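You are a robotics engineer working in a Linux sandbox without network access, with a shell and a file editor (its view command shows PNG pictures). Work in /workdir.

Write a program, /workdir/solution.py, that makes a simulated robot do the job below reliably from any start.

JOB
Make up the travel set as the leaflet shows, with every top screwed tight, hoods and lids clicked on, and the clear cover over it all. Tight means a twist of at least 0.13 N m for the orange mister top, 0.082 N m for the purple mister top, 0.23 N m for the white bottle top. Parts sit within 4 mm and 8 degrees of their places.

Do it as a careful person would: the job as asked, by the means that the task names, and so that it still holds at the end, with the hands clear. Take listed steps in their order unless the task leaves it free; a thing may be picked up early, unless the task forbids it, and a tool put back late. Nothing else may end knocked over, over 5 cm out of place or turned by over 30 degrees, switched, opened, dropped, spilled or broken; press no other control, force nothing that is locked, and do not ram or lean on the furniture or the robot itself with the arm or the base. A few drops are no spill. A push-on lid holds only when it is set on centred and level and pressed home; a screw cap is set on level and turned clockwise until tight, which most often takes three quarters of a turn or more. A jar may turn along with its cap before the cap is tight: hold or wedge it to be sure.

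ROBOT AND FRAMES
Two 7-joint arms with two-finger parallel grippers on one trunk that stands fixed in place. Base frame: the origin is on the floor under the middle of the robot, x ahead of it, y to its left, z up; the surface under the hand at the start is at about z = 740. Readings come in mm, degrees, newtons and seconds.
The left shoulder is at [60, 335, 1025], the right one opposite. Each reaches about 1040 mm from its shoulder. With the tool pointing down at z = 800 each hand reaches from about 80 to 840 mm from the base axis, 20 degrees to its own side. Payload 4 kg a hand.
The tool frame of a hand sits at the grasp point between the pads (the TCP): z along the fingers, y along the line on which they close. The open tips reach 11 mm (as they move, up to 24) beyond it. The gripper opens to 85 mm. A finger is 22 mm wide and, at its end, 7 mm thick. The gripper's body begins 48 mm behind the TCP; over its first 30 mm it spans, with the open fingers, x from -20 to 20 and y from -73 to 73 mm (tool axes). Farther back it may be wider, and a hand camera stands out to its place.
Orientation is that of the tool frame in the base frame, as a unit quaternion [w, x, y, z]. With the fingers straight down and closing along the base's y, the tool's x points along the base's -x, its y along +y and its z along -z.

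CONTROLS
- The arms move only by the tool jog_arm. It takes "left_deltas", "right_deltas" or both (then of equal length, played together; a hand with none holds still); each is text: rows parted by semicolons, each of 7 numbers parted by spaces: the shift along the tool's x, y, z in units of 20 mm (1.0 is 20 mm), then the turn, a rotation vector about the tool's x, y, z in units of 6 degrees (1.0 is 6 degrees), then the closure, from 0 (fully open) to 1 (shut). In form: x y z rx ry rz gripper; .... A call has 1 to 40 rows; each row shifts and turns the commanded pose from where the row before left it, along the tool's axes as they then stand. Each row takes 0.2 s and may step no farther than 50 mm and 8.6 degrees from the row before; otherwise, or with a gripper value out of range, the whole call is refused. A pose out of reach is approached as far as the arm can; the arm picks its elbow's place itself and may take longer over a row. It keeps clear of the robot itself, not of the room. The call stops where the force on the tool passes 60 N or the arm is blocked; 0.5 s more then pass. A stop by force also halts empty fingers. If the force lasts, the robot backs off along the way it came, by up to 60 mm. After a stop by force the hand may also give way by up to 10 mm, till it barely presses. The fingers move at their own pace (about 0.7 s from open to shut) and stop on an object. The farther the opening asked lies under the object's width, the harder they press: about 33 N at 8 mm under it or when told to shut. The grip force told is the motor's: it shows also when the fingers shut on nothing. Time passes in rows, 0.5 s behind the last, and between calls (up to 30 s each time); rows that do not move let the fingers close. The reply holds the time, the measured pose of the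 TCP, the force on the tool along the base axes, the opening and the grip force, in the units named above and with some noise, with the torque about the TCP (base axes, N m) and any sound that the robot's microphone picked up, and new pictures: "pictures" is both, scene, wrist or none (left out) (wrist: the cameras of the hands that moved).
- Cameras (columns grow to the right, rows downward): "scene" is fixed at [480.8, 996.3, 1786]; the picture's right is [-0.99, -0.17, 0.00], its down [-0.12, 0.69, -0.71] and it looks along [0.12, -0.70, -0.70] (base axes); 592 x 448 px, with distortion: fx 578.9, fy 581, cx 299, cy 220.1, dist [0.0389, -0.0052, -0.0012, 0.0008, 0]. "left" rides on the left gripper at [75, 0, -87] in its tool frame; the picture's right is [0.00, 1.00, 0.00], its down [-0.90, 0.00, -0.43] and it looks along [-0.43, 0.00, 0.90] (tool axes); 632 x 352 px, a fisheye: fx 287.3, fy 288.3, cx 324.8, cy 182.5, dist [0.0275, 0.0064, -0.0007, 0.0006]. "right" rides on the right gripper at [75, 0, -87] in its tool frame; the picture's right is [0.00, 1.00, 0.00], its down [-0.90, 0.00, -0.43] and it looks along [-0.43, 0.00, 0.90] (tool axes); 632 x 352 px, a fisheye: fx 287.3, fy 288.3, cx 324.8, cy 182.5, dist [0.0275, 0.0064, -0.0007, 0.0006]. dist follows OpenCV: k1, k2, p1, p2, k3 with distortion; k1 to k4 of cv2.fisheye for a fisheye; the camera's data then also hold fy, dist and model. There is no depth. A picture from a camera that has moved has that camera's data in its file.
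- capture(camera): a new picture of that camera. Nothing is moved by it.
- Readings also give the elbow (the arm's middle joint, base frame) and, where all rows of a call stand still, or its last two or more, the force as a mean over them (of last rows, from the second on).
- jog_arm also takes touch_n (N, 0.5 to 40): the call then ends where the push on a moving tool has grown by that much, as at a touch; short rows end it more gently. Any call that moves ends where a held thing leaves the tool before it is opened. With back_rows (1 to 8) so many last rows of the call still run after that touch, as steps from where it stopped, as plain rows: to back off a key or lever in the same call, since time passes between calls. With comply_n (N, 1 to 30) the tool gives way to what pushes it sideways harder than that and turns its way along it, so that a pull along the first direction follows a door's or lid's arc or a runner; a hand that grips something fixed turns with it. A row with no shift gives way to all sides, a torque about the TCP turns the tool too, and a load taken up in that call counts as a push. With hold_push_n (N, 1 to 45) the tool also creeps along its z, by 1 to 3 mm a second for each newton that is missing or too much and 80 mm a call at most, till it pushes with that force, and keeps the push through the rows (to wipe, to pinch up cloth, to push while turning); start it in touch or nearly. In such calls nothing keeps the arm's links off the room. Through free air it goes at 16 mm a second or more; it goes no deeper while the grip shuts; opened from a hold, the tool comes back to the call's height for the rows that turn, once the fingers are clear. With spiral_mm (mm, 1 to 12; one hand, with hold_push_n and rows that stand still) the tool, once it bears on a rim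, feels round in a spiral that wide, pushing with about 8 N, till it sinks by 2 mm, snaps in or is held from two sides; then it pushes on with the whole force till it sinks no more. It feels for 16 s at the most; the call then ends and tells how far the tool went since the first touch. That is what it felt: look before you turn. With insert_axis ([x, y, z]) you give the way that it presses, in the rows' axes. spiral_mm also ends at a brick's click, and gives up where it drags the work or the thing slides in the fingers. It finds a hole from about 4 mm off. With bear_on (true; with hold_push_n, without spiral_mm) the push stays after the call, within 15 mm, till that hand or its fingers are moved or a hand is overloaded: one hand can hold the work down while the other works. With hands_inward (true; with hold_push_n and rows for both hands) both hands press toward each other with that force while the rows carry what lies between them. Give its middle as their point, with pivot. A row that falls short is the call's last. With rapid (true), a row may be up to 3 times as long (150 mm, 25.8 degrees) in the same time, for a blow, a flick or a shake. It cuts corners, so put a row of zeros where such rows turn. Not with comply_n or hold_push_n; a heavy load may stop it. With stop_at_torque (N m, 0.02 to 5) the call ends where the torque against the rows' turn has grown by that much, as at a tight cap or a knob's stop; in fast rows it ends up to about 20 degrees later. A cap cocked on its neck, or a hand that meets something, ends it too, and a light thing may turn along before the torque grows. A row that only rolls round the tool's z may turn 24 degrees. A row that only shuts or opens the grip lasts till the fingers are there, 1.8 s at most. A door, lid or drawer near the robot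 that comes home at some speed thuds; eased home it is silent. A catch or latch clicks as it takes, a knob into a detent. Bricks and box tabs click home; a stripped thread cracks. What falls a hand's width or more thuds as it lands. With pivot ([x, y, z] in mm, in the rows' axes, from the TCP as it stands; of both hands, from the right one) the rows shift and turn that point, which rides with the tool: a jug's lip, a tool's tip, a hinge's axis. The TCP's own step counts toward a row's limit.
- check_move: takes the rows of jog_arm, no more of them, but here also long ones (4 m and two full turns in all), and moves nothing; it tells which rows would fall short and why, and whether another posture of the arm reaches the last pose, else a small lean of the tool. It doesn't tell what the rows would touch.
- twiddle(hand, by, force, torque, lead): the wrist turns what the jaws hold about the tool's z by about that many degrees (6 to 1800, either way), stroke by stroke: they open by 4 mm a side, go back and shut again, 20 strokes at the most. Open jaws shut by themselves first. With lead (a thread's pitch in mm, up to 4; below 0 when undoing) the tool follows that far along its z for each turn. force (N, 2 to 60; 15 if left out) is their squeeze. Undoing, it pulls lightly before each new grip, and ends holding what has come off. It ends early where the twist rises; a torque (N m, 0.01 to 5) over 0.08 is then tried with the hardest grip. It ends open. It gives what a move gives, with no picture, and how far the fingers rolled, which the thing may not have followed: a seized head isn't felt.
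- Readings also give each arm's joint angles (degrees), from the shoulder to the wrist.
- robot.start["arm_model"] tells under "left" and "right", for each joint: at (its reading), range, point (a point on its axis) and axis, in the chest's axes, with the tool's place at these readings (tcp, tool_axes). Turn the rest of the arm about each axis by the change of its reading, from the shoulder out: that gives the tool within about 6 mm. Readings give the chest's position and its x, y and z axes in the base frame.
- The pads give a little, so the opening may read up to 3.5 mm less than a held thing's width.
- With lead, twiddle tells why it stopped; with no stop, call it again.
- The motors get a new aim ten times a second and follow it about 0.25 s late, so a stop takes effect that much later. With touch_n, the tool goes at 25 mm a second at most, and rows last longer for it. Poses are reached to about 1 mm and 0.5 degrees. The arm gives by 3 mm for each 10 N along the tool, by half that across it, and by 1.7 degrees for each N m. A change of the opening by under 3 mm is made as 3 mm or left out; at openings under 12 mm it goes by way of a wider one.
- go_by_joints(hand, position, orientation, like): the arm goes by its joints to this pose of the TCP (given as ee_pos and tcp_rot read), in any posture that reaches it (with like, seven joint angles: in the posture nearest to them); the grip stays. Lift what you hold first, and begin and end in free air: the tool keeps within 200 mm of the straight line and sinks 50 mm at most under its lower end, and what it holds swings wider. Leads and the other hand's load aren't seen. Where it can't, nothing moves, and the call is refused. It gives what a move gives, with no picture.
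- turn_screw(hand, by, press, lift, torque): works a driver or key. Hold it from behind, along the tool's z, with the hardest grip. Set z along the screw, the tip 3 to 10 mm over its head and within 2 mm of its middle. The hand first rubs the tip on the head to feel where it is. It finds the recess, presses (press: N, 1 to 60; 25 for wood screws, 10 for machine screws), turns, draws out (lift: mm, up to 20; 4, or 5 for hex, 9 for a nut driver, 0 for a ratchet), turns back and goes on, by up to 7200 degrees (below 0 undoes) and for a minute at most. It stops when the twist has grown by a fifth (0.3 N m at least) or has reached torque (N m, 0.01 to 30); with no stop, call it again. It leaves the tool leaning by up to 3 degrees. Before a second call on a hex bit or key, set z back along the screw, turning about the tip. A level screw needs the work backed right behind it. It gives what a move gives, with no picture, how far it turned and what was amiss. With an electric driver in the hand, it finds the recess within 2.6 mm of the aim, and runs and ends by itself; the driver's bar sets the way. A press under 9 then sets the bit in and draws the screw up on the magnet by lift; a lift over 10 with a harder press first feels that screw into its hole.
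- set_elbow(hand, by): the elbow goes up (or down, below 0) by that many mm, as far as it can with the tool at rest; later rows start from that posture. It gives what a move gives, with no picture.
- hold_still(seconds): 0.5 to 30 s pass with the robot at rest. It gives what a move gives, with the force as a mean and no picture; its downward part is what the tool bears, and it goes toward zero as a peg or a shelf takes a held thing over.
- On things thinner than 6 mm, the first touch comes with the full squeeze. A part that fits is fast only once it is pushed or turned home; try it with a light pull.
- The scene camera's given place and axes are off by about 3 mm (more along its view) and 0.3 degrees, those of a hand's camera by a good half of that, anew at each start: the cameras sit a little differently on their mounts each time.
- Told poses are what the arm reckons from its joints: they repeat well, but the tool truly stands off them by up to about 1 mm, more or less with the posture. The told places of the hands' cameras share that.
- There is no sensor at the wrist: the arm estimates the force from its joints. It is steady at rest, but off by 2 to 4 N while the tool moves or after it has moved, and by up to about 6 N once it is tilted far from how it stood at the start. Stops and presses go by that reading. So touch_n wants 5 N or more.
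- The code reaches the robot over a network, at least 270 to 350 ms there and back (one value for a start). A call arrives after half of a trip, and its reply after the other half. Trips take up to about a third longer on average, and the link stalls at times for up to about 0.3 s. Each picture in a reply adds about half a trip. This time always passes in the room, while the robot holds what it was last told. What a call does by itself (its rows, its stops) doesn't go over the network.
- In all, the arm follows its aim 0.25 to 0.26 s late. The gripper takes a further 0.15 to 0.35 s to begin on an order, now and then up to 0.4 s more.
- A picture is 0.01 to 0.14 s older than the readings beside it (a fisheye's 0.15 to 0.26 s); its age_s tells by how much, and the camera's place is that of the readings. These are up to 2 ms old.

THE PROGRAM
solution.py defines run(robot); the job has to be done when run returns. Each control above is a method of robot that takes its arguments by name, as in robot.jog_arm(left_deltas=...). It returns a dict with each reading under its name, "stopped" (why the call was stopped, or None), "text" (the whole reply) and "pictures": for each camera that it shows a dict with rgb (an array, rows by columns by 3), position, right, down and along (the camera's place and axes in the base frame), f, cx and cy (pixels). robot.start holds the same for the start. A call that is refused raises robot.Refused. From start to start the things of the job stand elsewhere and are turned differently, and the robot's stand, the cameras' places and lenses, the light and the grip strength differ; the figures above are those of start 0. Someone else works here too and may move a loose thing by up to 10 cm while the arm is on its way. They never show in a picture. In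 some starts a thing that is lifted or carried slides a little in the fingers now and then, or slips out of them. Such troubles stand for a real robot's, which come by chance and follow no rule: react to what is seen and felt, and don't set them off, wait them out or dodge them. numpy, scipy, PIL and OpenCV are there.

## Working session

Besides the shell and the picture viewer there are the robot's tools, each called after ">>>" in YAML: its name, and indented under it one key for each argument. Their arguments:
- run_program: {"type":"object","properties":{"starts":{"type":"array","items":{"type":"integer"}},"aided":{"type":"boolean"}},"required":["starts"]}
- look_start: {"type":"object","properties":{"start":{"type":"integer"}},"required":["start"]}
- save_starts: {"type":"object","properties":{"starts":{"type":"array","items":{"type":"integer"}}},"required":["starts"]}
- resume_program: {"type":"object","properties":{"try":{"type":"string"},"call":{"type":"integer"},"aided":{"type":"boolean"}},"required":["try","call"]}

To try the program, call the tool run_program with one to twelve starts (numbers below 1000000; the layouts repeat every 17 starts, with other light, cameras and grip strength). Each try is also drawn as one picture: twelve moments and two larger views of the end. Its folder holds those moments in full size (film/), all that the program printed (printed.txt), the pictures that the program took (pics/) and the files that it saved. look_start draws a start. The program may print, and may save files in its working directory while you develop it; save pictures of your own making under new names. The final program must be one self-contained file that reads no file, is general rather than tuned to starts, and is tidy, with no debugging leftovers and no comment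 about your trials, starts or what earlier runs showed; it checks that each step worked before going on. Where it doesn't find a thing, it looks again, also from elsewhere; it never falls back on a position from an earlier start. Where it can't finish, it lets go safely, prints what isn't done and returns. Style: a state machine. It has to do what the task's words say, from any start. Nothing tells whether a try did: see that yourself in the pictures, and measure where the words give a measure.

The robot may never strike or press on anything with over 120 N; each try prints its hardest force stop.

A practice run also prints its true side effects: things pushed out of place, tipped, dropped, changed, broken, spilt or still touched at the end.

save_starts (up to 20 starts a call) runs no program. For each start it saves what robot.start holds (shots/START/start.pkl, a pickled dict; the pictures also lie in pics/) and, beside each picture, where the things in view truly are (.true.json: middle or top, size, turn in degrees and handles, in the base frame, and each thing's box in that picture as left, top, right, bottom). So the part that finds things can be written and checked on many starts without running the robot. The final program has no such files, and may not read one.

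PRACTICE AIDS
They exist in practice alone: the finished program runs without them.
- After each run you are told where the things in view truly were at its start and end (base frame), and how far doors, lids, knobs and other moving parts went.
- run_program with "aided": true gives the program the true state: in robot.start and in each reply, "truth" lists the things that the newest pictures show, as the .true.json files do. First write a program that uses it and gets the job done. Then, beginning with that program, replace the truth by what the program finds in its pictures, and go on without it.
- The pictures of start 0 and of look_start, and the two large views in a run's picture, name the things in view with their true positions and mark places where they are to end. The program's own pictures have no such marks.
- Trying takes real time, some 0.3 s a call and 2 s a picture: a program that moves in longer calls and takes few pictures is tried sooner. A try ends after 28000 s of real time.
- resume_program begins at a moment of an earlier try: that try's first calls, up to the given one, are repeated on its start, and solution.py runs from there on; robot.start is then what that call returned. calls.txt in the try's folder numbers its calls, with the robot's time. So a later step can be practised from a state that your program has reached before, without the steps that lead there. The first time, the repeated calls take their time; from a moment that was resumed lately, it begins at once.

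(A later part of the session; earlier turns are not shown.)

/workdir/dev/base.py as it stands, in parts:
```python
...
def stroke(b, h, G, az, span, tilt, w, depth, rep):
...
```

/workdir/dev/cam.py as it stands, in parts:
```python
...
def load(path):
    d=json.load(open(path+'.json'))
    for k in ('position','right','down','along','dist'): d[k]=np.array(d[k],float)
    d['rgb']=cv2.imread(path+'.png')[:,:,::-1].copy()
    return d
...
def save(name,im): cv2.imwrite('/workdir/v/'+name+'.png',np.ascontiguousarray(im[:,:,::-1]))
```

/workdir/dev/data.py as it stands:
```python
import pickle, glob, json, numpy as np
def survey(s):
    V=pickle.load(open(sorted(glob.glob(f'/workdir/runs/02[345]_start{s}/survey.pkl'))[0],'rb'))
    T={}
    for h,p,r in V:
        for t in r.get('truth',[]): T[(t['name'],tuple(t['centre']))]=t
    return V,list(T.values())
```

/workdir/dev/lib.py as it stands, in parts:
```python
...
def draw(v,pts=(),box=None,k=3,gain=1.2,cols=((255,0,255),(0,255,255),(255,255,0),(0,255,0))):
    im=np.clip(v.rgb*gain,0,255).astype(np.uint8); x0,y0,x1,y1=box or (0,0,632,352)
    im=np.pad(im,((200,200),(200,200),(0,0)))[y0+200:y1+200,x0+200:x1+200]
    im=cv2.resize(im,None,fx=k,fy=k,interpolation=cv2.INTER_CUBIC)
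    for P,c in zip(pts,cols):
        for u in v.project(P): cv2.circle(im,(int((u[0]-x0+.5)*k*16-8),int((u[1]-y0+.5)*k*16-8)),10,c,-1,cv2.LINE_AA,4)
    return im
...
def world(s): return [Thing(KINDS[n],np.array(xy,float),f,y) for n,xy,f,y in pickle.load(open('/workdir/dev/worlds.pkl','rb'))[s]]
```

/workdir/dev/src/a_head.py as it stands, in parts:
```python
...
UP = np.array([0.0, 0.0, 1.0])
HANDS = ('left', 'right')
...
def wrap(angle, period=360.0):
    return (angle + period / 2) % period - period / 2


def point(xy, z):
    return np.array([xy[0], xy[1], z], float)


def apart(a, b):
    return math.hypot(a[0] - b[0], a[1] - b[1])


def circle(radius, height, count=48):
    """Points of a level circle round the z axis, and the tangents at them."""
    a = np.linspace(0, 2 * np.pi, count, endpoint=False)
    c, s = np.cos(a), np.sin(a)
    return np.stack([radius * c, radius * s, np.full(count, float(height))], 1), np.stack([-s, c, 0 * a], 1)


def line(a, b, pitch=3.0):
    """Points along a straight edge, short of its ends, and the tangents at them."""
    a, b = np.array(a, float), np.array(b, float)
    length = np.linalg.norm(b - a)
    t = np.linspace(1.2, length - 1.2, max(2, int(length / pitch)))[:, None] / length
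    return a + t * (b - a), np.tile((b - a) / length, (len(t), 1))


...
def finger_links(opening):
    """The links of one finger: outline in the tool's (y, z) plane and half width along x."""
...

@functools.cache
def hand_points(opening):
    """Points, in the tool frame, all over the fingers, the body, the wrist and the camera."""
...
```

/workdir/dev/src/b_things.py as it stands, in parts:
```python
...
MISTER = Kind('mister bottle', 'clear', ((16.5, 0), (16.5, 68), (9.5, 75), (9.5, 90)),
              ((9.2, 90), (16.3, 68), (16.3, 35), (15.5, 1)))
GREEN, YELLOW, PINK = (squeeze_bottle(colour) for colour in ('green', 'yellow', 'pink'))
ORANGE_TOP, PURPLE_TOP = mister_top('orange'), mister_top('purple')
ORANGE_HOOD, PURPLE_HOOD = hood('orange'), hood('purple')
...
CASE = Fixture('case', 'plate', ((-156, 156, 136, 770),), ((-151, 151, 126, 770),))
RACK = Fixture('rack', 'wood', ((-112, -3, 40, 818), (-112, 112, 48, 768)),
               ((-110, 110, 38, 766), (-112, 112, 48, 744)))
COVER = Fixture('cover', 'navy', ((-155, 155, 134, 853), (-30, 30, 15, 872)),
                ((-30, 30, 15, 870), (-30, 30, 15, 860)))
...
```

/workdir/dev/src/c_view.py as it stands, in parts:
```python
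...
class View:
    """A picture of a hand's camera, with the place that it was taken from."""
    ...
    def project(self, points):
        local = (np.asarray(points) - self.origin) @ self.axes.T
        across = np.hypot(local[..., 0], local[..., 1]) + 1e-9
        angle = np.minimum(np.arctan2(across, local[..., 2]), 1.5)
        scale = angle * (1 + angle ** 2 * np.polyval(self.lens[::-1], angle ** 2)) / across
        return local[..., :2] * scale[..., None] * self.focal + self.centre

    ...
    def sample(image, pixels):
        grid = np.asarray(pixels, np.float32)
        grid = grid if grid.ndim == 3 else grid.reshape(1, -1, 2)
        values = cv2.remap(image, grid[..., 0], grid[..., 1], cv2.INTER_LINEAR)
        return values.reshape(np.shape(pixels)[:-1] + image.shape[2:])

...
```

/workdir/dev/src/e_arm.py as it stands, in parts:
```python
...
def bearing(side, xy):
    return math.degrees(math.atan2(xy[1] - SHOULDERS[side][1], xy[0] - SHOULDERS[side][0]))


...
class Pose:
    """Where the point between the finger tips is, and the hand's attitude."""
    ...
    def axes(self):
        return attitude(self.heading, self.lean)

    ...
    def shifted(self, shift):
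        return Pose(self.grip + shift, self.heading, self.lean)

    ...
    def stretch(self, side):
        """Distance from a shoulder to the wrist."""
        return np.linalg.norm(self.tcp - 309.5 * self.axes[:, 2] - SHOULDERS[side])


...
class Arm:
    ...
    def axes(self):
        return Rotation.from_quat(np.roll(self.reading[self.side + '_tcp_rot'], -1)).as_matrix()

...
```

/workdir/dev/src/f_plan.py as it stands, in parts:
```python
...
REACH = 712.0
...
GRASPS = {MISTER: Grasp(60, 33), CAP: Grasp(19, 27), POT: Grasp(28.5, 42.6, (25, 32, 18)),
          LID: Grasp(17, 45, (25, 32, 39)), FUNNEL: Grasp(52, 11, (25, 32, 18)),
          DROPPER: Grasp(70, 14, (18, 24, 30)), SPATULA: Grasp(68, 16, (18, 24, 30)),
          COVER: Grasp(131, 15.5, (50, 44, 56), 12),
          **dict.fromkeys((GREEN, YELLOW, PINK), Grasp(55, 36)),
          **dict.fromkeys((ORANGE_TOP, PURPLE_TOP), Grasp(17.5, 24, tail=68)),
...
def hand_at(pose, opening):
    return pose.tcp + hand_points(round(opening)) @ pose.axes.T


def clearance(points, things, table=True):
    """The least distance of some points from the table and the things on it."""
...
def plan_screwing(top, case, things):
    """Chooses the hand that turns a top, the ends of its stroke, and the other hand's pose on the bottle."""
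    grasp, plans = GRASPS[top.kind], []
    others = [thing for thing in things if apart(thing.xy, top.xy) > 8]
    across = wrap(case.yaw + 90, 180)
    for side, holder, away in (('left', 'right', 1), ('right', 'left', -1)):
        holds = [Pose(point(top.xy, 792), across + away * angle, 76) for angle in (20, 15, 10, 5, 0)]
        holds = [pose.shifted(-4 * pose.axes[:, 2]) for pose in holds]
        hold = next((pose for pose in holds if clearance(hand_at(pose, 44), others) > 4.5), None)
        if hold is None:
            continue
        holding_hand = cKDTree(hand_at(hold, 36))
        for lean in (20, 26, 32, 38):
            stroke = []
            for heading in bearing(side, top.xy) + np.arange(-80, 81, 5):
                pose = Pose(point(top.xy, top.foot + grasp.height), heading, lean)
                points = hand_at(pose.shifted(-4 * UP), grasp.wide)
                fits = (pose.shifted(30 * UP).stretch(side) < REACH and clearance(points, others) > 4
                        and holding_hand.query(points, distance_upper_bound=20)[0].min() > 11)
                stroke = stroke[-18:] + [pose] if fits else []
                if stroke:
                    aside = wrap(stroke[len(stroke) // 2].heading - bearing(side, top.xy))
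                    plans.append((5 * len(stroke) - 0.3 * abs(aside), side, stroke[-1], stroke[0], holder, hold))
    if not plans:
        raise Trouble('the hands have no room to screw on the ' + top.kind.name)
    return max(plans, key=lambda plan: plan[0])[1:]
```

>>> run_program:
  starts: [9]

```text
start 9: the program ran to its end; ended at 186 s after 98 calls; force stops 0; side effects: none; picture: runs/028_start9/film.png
truly, at the start (base frame, mm): travel case middle [668.0, 26.0, 755.0], turned -91.0 degrees; mister bottle middle [646.0, -170.0, 785.0], turned -99.0 degrees; mister bottle middle [616.0, -245.0, 785.0], turned -86.0 degrees; green squeeze bottle middle [558.0, 48.0, 783.0], turned -82.0 degrees; yellow squeeze bottle middle [532.0, -99.0, 783.0], turned -85.0 degrees; pink squeeze bottle middle [559.0, -31.0, 783.0], turned -91.0 degrees; cream pot middle [550.0, 185.0, 755.0], turned -72.0 degrees; cream pot middle [539.0, 109.0, 755.0], turned -99.0 degrees; travel funnel middle [565.0, 286.0, 767.0], turned -87.0 degrees; dropper middle [764.0, -387.0, 788.0], turned -80.0 degrees; cream spatula middle [756.0, -337.0, 785.0], turned -80.0 degrees; case cover middle [777.0, 405.0, 806.0], turned 8.0 degrees; orange mister top middle [745.0, -273.0, 803.0], turned -80.0 degrees; orange mister hood middle [661.0, -281.0, 752.0], turned -84.0 degrees; purple mister top middle [735.0, -219.0, 803.0], turned -80.0 degrees; purple mister hood middle [645.0, -357.0, 752.0], turned -89.0 degrees
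truly, at the end (base frame, mm): travel case middle [668.0, 26.0, 755.0], turned -91.0 degrees; mister bottle middle [646.0, -170.0, 785.0], turned -99.0 degrees; mister bottle middle [616.0, -245.0, 785.0], turned -86.0 degrees; green squeeze bottle middle [558.0, 48.0, 783.0], turned -82.0 degrees; yellow squeeze bottle middle [532.0, -99.0, 783.0], turned -85.0 degrees; pink squeeze bottle middle [559.0, -31.0, 783.0], turned -91.0 degrees; cream pot middle [550.0, 185.0, 755.0], turned -72.0 degrees; cream pot middle [539.0, 109.0, 755.0], turned -99.0 degrees; travel funnel middle [565.0, 286.0, 767.0], turned -87.0 degrees; dropper middle [764.0, -387.0, 788.0], turned -80.0 degrees; cream spatula middle [756.0, -337.0, 785.0], turned -80.0 degrees; case cover middle [777.0, 405.0, 806.0], turned 8.0 degrees; orange mister top middle [745.0, -273.0, 803.0], turned -80.0 degrees; orange mister hood middle [661.0, -281.0, 752.0], turned -84.0 degrees; purple mister top middle [735.0, -219.0, 803.0], turned -80.0 degrees; purple mister hood middle [645.0, -357.0, 752.0], turned -89.0 degrees
s; another posture of the arm reaches the last pose)
 lean 20 head 75 stretch 743 model 1 right hand would fall short: row 2, 3 (row 2: joint 4 at its end (1 is at the shoulder); short by 85.0 mm and 0.0 degrees; no clear posture reaches the last pose from here; it does with the tool turned by [8.0, -12.0, -4.0] degrees about the base axes)
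 lean 20 head 90 stretch 767 model 3 right hand would fall short: row 1, 2, 3 (row 1: joint 4 at its end (1 is at the shoulder); short by 2.0 mm and 6.0 degrees; no clear posture reaches the last pose from here; it does with the tool turned by [21.0, -20.0, -7.0] degrees about the base axes)
 lean 20 head 105 stretch 794 model 11 right hand would fall short: row 1, 2, 3 (row 1: joint 4 at its end (1 is at the shoulder); short by 4.0 mm and 20.0 degrees; no clear posture reaches the last pose from here; it does with the tool turned by [26.0, -14.0, -7.0] degrees about the base axes)
 lean 38 head -30 stretch 706 model 1 every row is in reach
 lean 38 head 0 stretch 629 model 2 every row is in reach
 lean 38 head 20 stretch 606 model 1 every row is in reach
 lean 38 head 40 stretch 611 model 1 every row is in reach
 lean 38 head 60 stretch 645 model 1 every row is in reach
 lean 38 head 75 stretch 684 model 1 every row is in reach
 lean 38 head 90 stretch 730 model 10 right hand would fall short: row 2 (row 2: joint 4 at its end (1 is at the shoulder); short by 37.0 mm and 0.0 degrees; another posture of the arm reaches the last pose)
 lean 38 head 105 stretch 779 model 13 right hand would fall short: row 1, 2, 3 (row 1: joint 4 at its end (1 is at the shoulder); short by 2.0 mm and 11.0 degrees; no clear posture reaches the last pose from here; it does with the tool turned by [25.0, -11.0, -13.0] degrees about the base axes)
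 lean 46 head -30 stretch 687 model 1 every row is in reach
 lean 46 head 0 stretch 593 model 1 every row is in reach
 lean 46 head 20 stretch 564 model 0 every row is in reach
 lean 46 head 40 stretch 571 model 1 every row is in reach
 lean 46 head 60 stretch 613 model 1 every row is in reach
 lean 46 head 75 stretch 660 model 3 every row is in reach
 lean 46 head 90 stretch 715 model 14 every row is in reach
 lean 46 head 105 stretch 774 model 14 right hand would fall short: row 1, 2, 3 (row 1: joint 4 at its end (1 is at the shoulder); short by 3.0 mm and 9.0 degrees; no clear posture reaches the last pose from here; it does with the tool turned by [24.0, -9.0, -15.0] degrees about the base axes)
```

```bash
cd /workdir; grep -E "holder|refused" runs/028_start9/printed.txt; grep -v -E "joint 4|every row" runs/028_start9/printed.txt | cut -c1-250 | head; cat > /tmp/t.py <<'E'
exec(open('/workdir/dev/lib.py').read())
ims=[]
for d,tcp,ax in pickle.load(open('/workdir/runs/028_start9/hands.pkl','rb')):
    v=View.__new__(View); v.__dict__=d
    P=tcp+hand_points(36)@ax.T
    ims.append(np.vstack([draw(v,[],(150,0,500,300),2,2.0),draw(v,[P[-1200-900:][::1][:0],P[hand_points(36)[:,2]<-45][::2]],(150,0,500,300),2,2.0)]))
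save('a',np.hstack(ims))
E
python /tmp/t.py
```

```text
holder 82 [22.2, 60.2, -33.7, 97.2, 139.9, 79.8, -140.8] [399.1, 198.9, 1237.1] [735.78   0.05 950.12]
holder 76 [20.4, 57.1, -36.0, 96.6, 134.7, 73.3, -135.8] [391.9, 214.1, 1255.9] [736.06   0.09 951.17]
holder 82 [22.2, 60.2, -33.7, 97.2, 139.9, 79.8, -140.8] [399.1, 198.9, 1237.1] [735.78   0.05 950.12]
holder 76 [20.4, 57.1, -36.0, 96.6, 134.7, 73.3, -135.8] [391.9, 214.1, 1255.9] [736.06   0.09 951.17]
```

View /workdir/v/a.png

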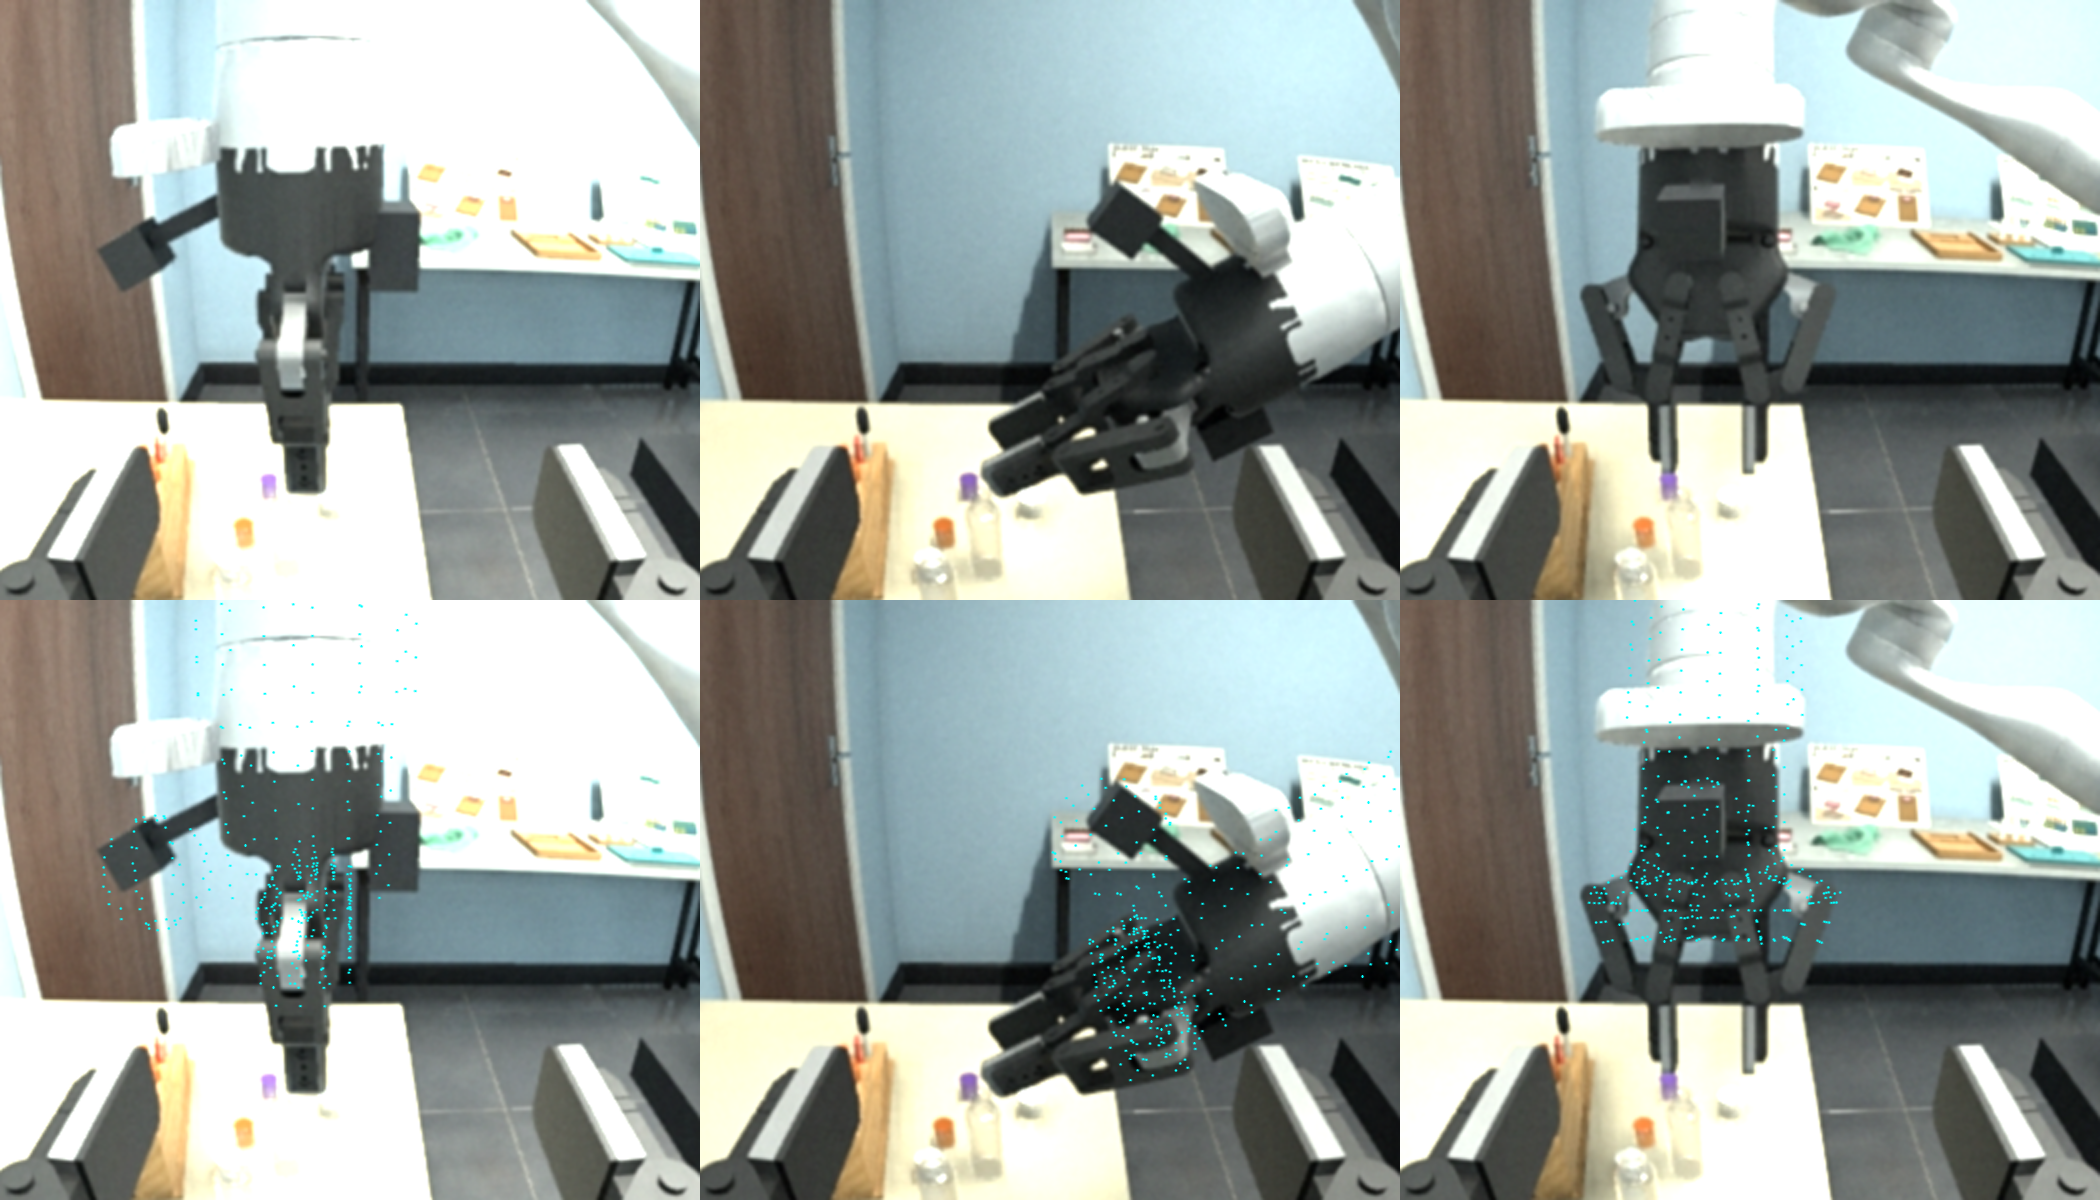

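```bash
cd /workdir; cat > /tmp/t.py <<'E'
exec(open('/workdir/dev/lib.py').read())
D=pickle.load(open('/workdir/runs/028_start9/hands.pkl','rb')); ims=[]
k=3
for i,plane,c in ((0,'xz',0),(1,'xz',0),(2,'yz',75)):
    d,tcp,ax=D[i]; v=View.__new__(View); v.__dict__=d
    a,z=np.meshgrid(np.arange(-80,110,1/k),np.arange(-200,30,1/k))
    P=np.stack([a,0*a+c,z] if plane=='xz' else [0*a+c,a,z],-1)
    im=np.clip((v.sample(v.rgb,v.project(tcp+P@ax.T))/255)**.6*300,0,255).astype(np.uint8)
    for g in range(-200,120,20):
        cv2.line(im,((g+80)*k,0),((g+80)*k,im.shape[0]),(255,0,255),1); cv2.putText(im,str(g),((g+80)*k+2,12),0,.4,(255,0,0),1)
        cv2.line(im,(0,(g+200)*k),(im.shape[1],(g+200)*k),(255,0,255),1); cv2.putText(im,str(g),(2,(g+200)*k-2),0,.4,(255,0,0),1)
    print(ax.T@(v.origin-tcp)); ims.append(im)
save('a',np.hstack(ims))
E
python /tmp/t.py
```

```text
[ -21.57 -260.84 -162.04]
[ 140.88 -260.55  -92.66]
[304.9  -21.55 -63.26]
```

View /workdir/v/a.png

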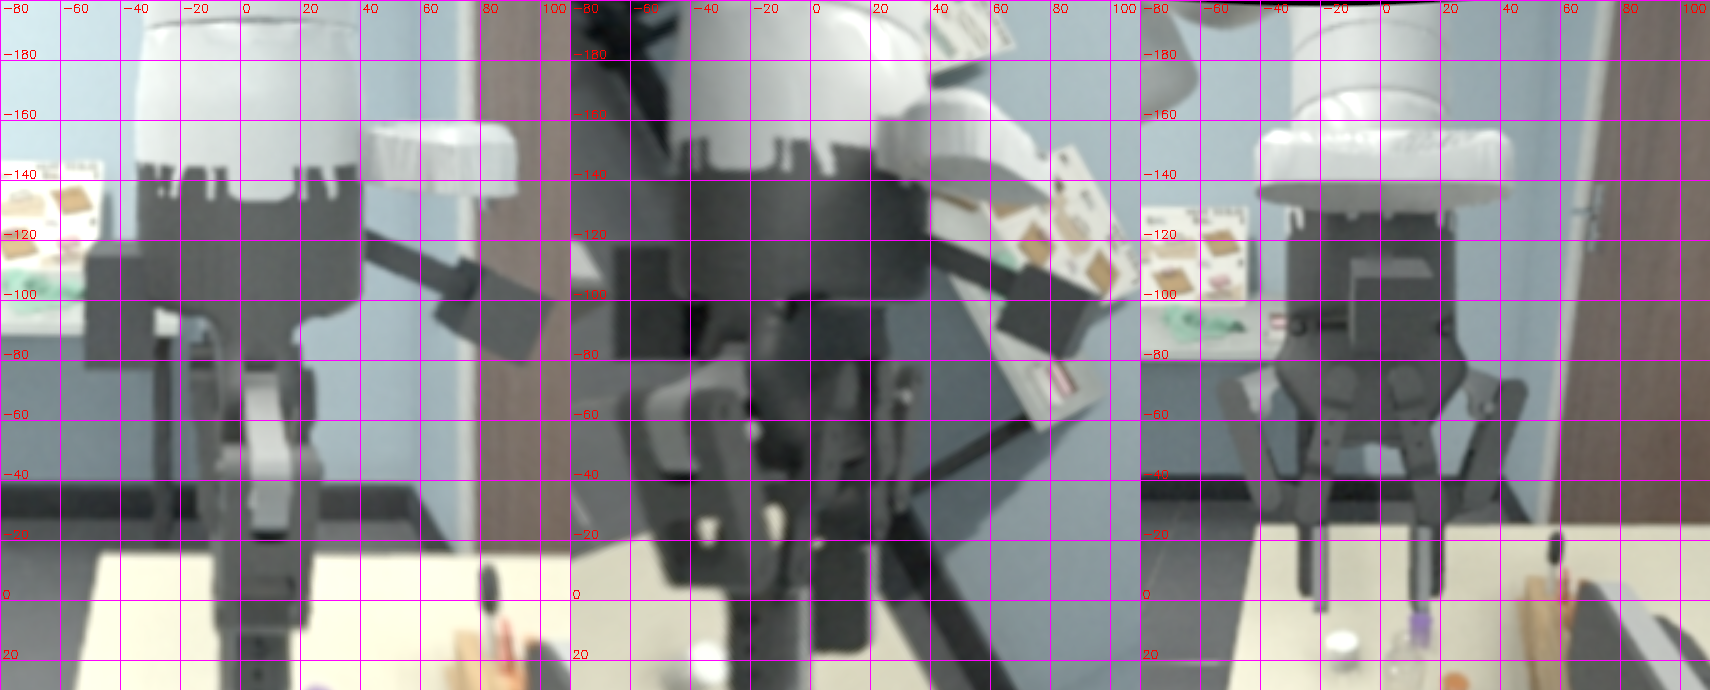

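```bash
cd /workdir; python - <<'E'
p='dev/src/a_head.py'; s=open(p).read()
i=s.index('@functools.cache')
s=s[:i]+'''def prism(outline, half, pitch=6.0):
    """Points (a, b, c) on a prism: its outline is given in (a, b), and c runs from -half to half."""
    outline = np.array(outline, float)
    rim = np.vstack([np.linspace(a, b, math.ceil(apart(a, b) / pitch), endpoint=False)
                     for a, b in zip(outline, np.roll(outline, -1, 0))])
    return np.vstack([np.column_stack([rim, np.full(len(rim), c)]) for c in np.linspace(-half, half, 2 + int(half / 6))])


@functools.cache
def hand_points(opening):
    """Points, in the tool frame, all over the fingers, the body, the wrist and the camera."""
    palm = ([(-22, -48), (22, -48), (38, -78), (38, -96), (-38, -96), (-38, -78)], 19.0)
    fittings = (([(-55, -78), (-30, -78), (-30, -118), (-55, -118)], 18.0),
                ([(62, -95), (91, -80), (101, -100), (72, -114), (38, -124), (38, -112)], 14.0),
                ([(38, -136), (84, -136), (84, -160), (38, -160)], 46.0))
    parts = [prism(*link)[:, (2, 0, 1)] * (1, side, 1) for link in finger_links(opening) for side in (-1, 1)]
    parts += [prism(*palm)[:, (2, 0, 1)]] + [prism(*fitting)[:, (0, 2, 1)] for fitting in fittings]
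    parts += [circle(38 if z > -190 else 48, z, 24)[0] for z in range(-96, -330, -14)]
    return np.vstack(parts)
'''
open(p,'w').write(s)
E
cat > /tmp/t.py <<'E'
exec(open('/workdir/dev/lib.py').read())
print(len(hand_points(36)))
for hl,hz in ((70,793),(74,798),(66,790)):
    hold=Pose(np.array([0,0,hz],float),0,hl); hold=hold.shifted(-4*hold.axes[:,2])
    H=hand_at(hold,36); T=cKDTree(H)
    print('hold',hl,hz,'lowest',H[np.argmin(H[:,2])])
    for lean in (0,10,15,20,30,38,46,55,62):
        row=[]
        for h in range(0,131,10):
            p=Pose(np.array([0,0,840.]),h,lean); d,i=T.query(hand_at(p,36)); k=np.argmin(d); row.append('%3.0f%s'%(d[k],'c' if H[i[k],2]>860 else 'f'))
        print('%2d'%lean,' '.join(row))
E
python /tmp/t.py
```

```text
1885
hold 70 793 lowest [-107.14   18.    773.47]
 0  14f  10f   9f   8f   9f  10f   8c   2c   4c   4c   4c   2c   8c  10f
10   4c   2c   1c   3c   8f   6c   3c   3c   2c   2c   2c   7f   9f   9f
15   4c   0c   2c   2c   7f   1c   2c   1c   3c   4c   5c   7f   8f  10f
20   4c   1c   2c   3c   2c   2c   1c   2c   2c   2c   9f   7f   8f   9f
30   1c   1c   1c   1c   1c   2c   2c   2c   3c  12c  11f   8f   8f   9f
38   0c   1c   1c   1c   2c   2c   2c   3c  10c  14f  12f   9f   8f   8f
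46   1c   1c   1c   1c   1c   1c   2c   6c  12f  14f  12f  10f   8f   8f
55   1c   2c   1c   1c   2c   2c   3c   9f  12f  13f  12f  10f   9f   8f
62   1c   0c   1c   1c   2f   1c   7f   8f  10f  12f  11f  10f   9f   8f
hold 74 798 lowest [-105.52   18.    771.04]
 0  14f  10f   9f   7f   9f  10f  10f   6c   6c   6c   6c   6c  10f  10f
10   5c   4c   4c   7c   8f  10c   3c   5c   3c   5c   7c   8f   9f  10f
15   4c   1c   3c   5c   8f   5c   2c   2c   4c   7c   9f   8f   9f  10f
20   4c   2c   1c   4c   6c   2c   1c   2c   3c   5c  10f   9f   9f  10f
30   4c   1c   1c   3c   1c   1c   2c   3c   4c  11f  10f   9f   9f  10f
38   2c   1c   2c   1c   2c   2c   2c   3c  11f  13f  11f   9f   9f   9f
46   2c   2c   2c   1c   2c   1c   2c   9c  11f  13f  11f  10f   9f   9f
55   1c   1c   1c   1c   2c   1c   5c  10f  11f  12f  10f  10f   9f   9f
62   1c   1c   1c   1f   2f   1c   6f   8f   8f  10f  10f  10f  10f   9f
hold 66 790 lowest [  2.08  18.   777.04]
 0   9c   7c   7c   7c   9f   9f   3c   3c   4c   4c   4c   3c   3c   9f
10   5c   2c   2c   3c   6c   2c   1c   1c   1c   1c   3c   7f   8f   9f
15   4c   1c   4c   3c   3c   3c   3c   2c   2c   2c   4c   6f   7f   9f
20   4c   2c   1c   1c   0c   1c   2c   1c   2c   2c   9c   7f   7f   9f
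30   2c   2c   2c   1c   1c   2c   2c   3c   3c  10c  11f   8f   6f   7f
38   1c   0c   1c   0c   2c   2c   2c   3c   8c  14f  11f   9f   7f   7f
46   1c   1c   1c   1c   1c   2c   1c   5c  11f  14f  12f  10f   8f   6f
55   1c   1c   1c   1c   1c   1c   3c   9f  12f  13f  12f  10f   8f   7f
62   1c   1c   1c   1c   0c   1c   6f   7f   9f  12f  11f  10f   9f   8f
```

```bash
cd /workdir; python - <<'E'
p='dev/src/f_plan.py'; s=open(p).read()
s=s.replace("Pose(point(top.xy, 792), across + away * angle, 76)","Pose(point(top.xy, 794.5), across + away * angle, 70)")
s=s.replace("for lean in (20, 26, 32, 38):","for lean in (40, 46, 52, 58):").replace("bearing(side, top.xy) + np.arange(-80, 81, 5)","hold.heading - away * np.arange(60, 131, 2.5)[::-away]")
s=s.replace("[0].min() > 11)","[0].min() > 8)").replace("pose.shifted(-4 * UP), grasp.wide)","pose.shifted(-3 * UP), grasp.loose)")
s=s.replace("stroke = stroke[-18:] + [pose] if fits else []","stroke = stroke + [pose] if fits else []")
s=s.replace('''                    aside = wrap(stroke[len(stroke) // 2].heading - bearing(side, top.xy))
                    plans.append((5 * len(stroke) - 0.3 * abs(aside), side,''','''                    plans.append((len(stroke), side,''').replace("pose.shifted(30 * UP).stretch(side) < REACH","pose.shifted(20 * UP).stretch(side) < REACH")
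open(p,'w').write(s)
E
python dev/t_plan.py 0 1 2 3 4 5 6 7 8 > /tmp/a.txt & python dev/t_plan.py 9 10 11 12 13 14 15 16 > /tmp/b.txt; wait; cat /tmp/a.txt /tmp/b.txt | python -c "
import sys,re
for l in sys.stdin: print(l.split()[0], l.split()[1], ' '.join(re.findall(r'\[.*?\]',l)), 'FAILS', re.findall(r'(\w+) FAIL',l), 'min', min(int(x) for x in re.findall(r'c(-?\d+)/',l)), l.split(';')[-1].strip())"
```

```text
0 13s [r58 81..36 h-26/70] [r58 86..46 h-16/70] [r58 89..46 h-16/70] [r58 91..46 h-16/70] [r58 94..46 h-16/70] FAILS [] min 2 cov l56 -2/-96 c25/25
1 13s [r58 84..36 h-26/70] [r58 89..46 h-16/70] [r58 94..46 h-16/70] [r58 96..46 h-16/70] [r58 96..46 h-16/70] FAILS ['ora'] min 2 cov l50 -3/-96 c25/25
2 14s [l58 -44..-92 h18/70] [l40 -59..-92 h18/70] [r58 90..60 h-2/70] [r58 88..60 h-2/70] [l46 -44..-79 h28/70] FAILS [] min 2 cov l50 7/-82 c25/25
3 14s [l58 -49..-92 h13/70] [r58 88..55 h-7/70] [r58 90..55 h-7/70] [r58 90..55 h-7/70] [l46 -49..-82 h23/70] FAILS [] min 2 cov l50 4/-87 c25/25
4 13s [r58 83..35 h-27/70] [r58 88..45 h-17/70] [r58 90..45 h-17/70] [r58 93..45 h-17/70] [r58 95..45 h-17/70] FAILS [] min 2 cov l50 -16/-97 c25/25
5 14s [r58 81..36 h-26/70] [r58 86..46 h-16/70] [r58 89..46 h-16/70] [r58 91..46 h-16/70] [r58 94..46 h-16/70] FAILS [] min 2 cov l50 2/-96 c25/25
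6 14s [l58 -47..-97 h15/70] [l40 -62..-100 h15/70] [r58 95..57 h-5/70] [r58 95..57 h-5/70] [r58 95..57 h-5/70] FAILS [] min 2 cov l50 -11/-85 c25/25
7 12s [r58 76..33 h-29/70] [r58 83..43 h-19/70] [r58 88..43 h-19/70] [r58 91..43 h-19/70] [r58 93..43 h-19/70] FAILS ['cov'] min 2 cov FAIL
8 14s [r58 94..41 h-21/70] [r58 99..51 h-11/70] [r58 101..51 h-11/70] [r58 104..51 h-11/70] [r58 104..51 h-11/70] FAILS [] min 2 cov l50 -2/-91 c25/25
9 13s [r58 96..41 h-21/70] [r58 101..51 h-11/70] [r58 104..51 h-11/70] [r58 104..51 h-11/70] FAILS [] min 2 cov l50 8/-91 c25/25
10 13s [l58 -39..-99 h23/70] [l40 -54..-99 h23/70] [r58 93..65 h3/70] [l40 -54..-89 h23/70] [l46 -44..-84 h28/70] FAILS [] min 2 cov l50 1/-77 c25/25
11 14s [r58 80..40 h-22/70] [r58 85..50 h-12/70] [r58 88..50 h-12/70] [r58 90..50 h-12/70] [r58 93..50 h-12/70] FAILS [] min 2 cov l50 -6/-92 c25/25
12 14s [r58 83..40 h-22/70] [r58 88..50 h-12/70] [r58 90..50 h-12/70] [r58 93..50 h-12/70] [r58 93..50 h-12/70] FAILS [] min 2 cov l50 -6/-92 c25/25
13 14s [l58 -37..-100 h25/70] [l40 -52..-100 h25/70] [r58 92..67 h5/70] [l40 -52..-87 h25/70] [l46 -37..-82 h35/70] FAILS [] min 2 cov l50 1/-75 c25/25
14 13s [l58 -51..-101 h11/70] [r58 98..53 h-9/70] [r58 101..53 h-9/70] [r58 101..53 h-9/70] FAILS [] min 2 cov l50 -3/-89 c25/25
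15 13s [r58 84..41 h-21/70] [r58 86..51 h-11/70] [r58 89..51 h-11/70] [r58 91..51 h-11/70] [r58 91..51 h-11/70] FAILS [] min 2 cov l50 3/-91 c25/25
16 13s [l58 -48..-93 h14/70] [r58 89..56 h-6/70] [r58 91..56 h-6/70] [r58 91..56 h-6/70] [l46 -48..-83 h24/70] FAILS [] min 2 cov l50 1/-86 c25/25
```

```bash
cd /workdir; cat > /tmp/t.py <<'E'
exec(open('/workdir/dev/lib.py').read())
for s,k in ((1,ORANGE_HOOD),(7,COVER)):
    W=world(s); p=[t for t in W if t.kind is k][0]
    print(s,p.xy,p.yaw,[(t.kind.name,(t.xy-p.xy).round().tolist(),t.yaw) for t in W if t is not p and (apart(t.xy,p.xy)<130 or t.kind in (CASE,RACK))], W[0].xy)
    O=[t for t in W if t is not p and t.kind not in (MISTER,GREEN,YELLOW,PINK,ORANGE_TOP,PURPLE_TOP)]; g=GRASPS[k]
    for side in HANDS:
      for lean in (15,23,30,37,44,56):
        print(side,lean,[('%d/%d'%(clearance(hand_at(q,g.wide),O),q.shifted(60*UP).stretch(side))) for q in [Pose(point(p.xy,740+g.height),bearing(side,p.xy)+h,lean) for h in range(-90,91,15)]])
E
python /tmp/t.py | cut -c1-330 | sed -n '1p;8,14p'
```

```text
1 [ 783. -211.] -82.0 [('case', [-70.0, 257.0], -96.0), ('rack', [-66.0, -69.0], -94.0), ('purple mister top', [-61.0, 16.0], -94.0), ('orange mister top', [-64.0, -39.0], -94.0), ('spatula', [-68.0, -104.0], -94.0)] [712.77  45.73]
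right 15 ['-15/745', '-15/724', '-12/703', '-7/685', '0/670', '4/661', '0/658', '-2/661', '-11/670', '-15/685', '-15/703', '-12/724', '-9/745']
right 23 ['-16/749', '-18/717', '-16/685', '-13/657', '-6/634', '-2/619', '-6/614', '-7/619', '-15/634', '-18/657', '-17/685', '-13/717', '-8/749']
right 30 ['-18/754', '-18/712', '-19/671', '-17/634', '-12/604', '-9/584', '-12/577', '-13/584', '-19/604', '-18/634', '-18/671', '-14/712', '-7/754']
right 37 ['-17/760', '-19/710', '-19/660', '-18/614', '-18/576', '-15/551', '-17/542', '-18/551', '-19/576', '-19/614', '-19/660', '-16/710', '-6/760']
right 44 ['-18/767', '-19/709', '-19/651', '-19/597', '-19/552', '-19/521', '-19/510', '-19/521', '-19/552', '-19/597', '-19/651', '-18/709', '-6/767']
right 56 ['-17/780', '-19/713', '-19/643', '-19/577', '-19/520', '-19/481', '-19/467', '-19/481', '-19/520', '-19/577', '-19/643', '-18/713', '-5/780']
7 [790. 397.] -1.0 [('case', [-53.0, -343.0], -99.0), ('rack', [-56.0, -653.0], -74.0), ('pot lid', [-34.0, -119.0], 0.0)] [737.22  54.04]
```

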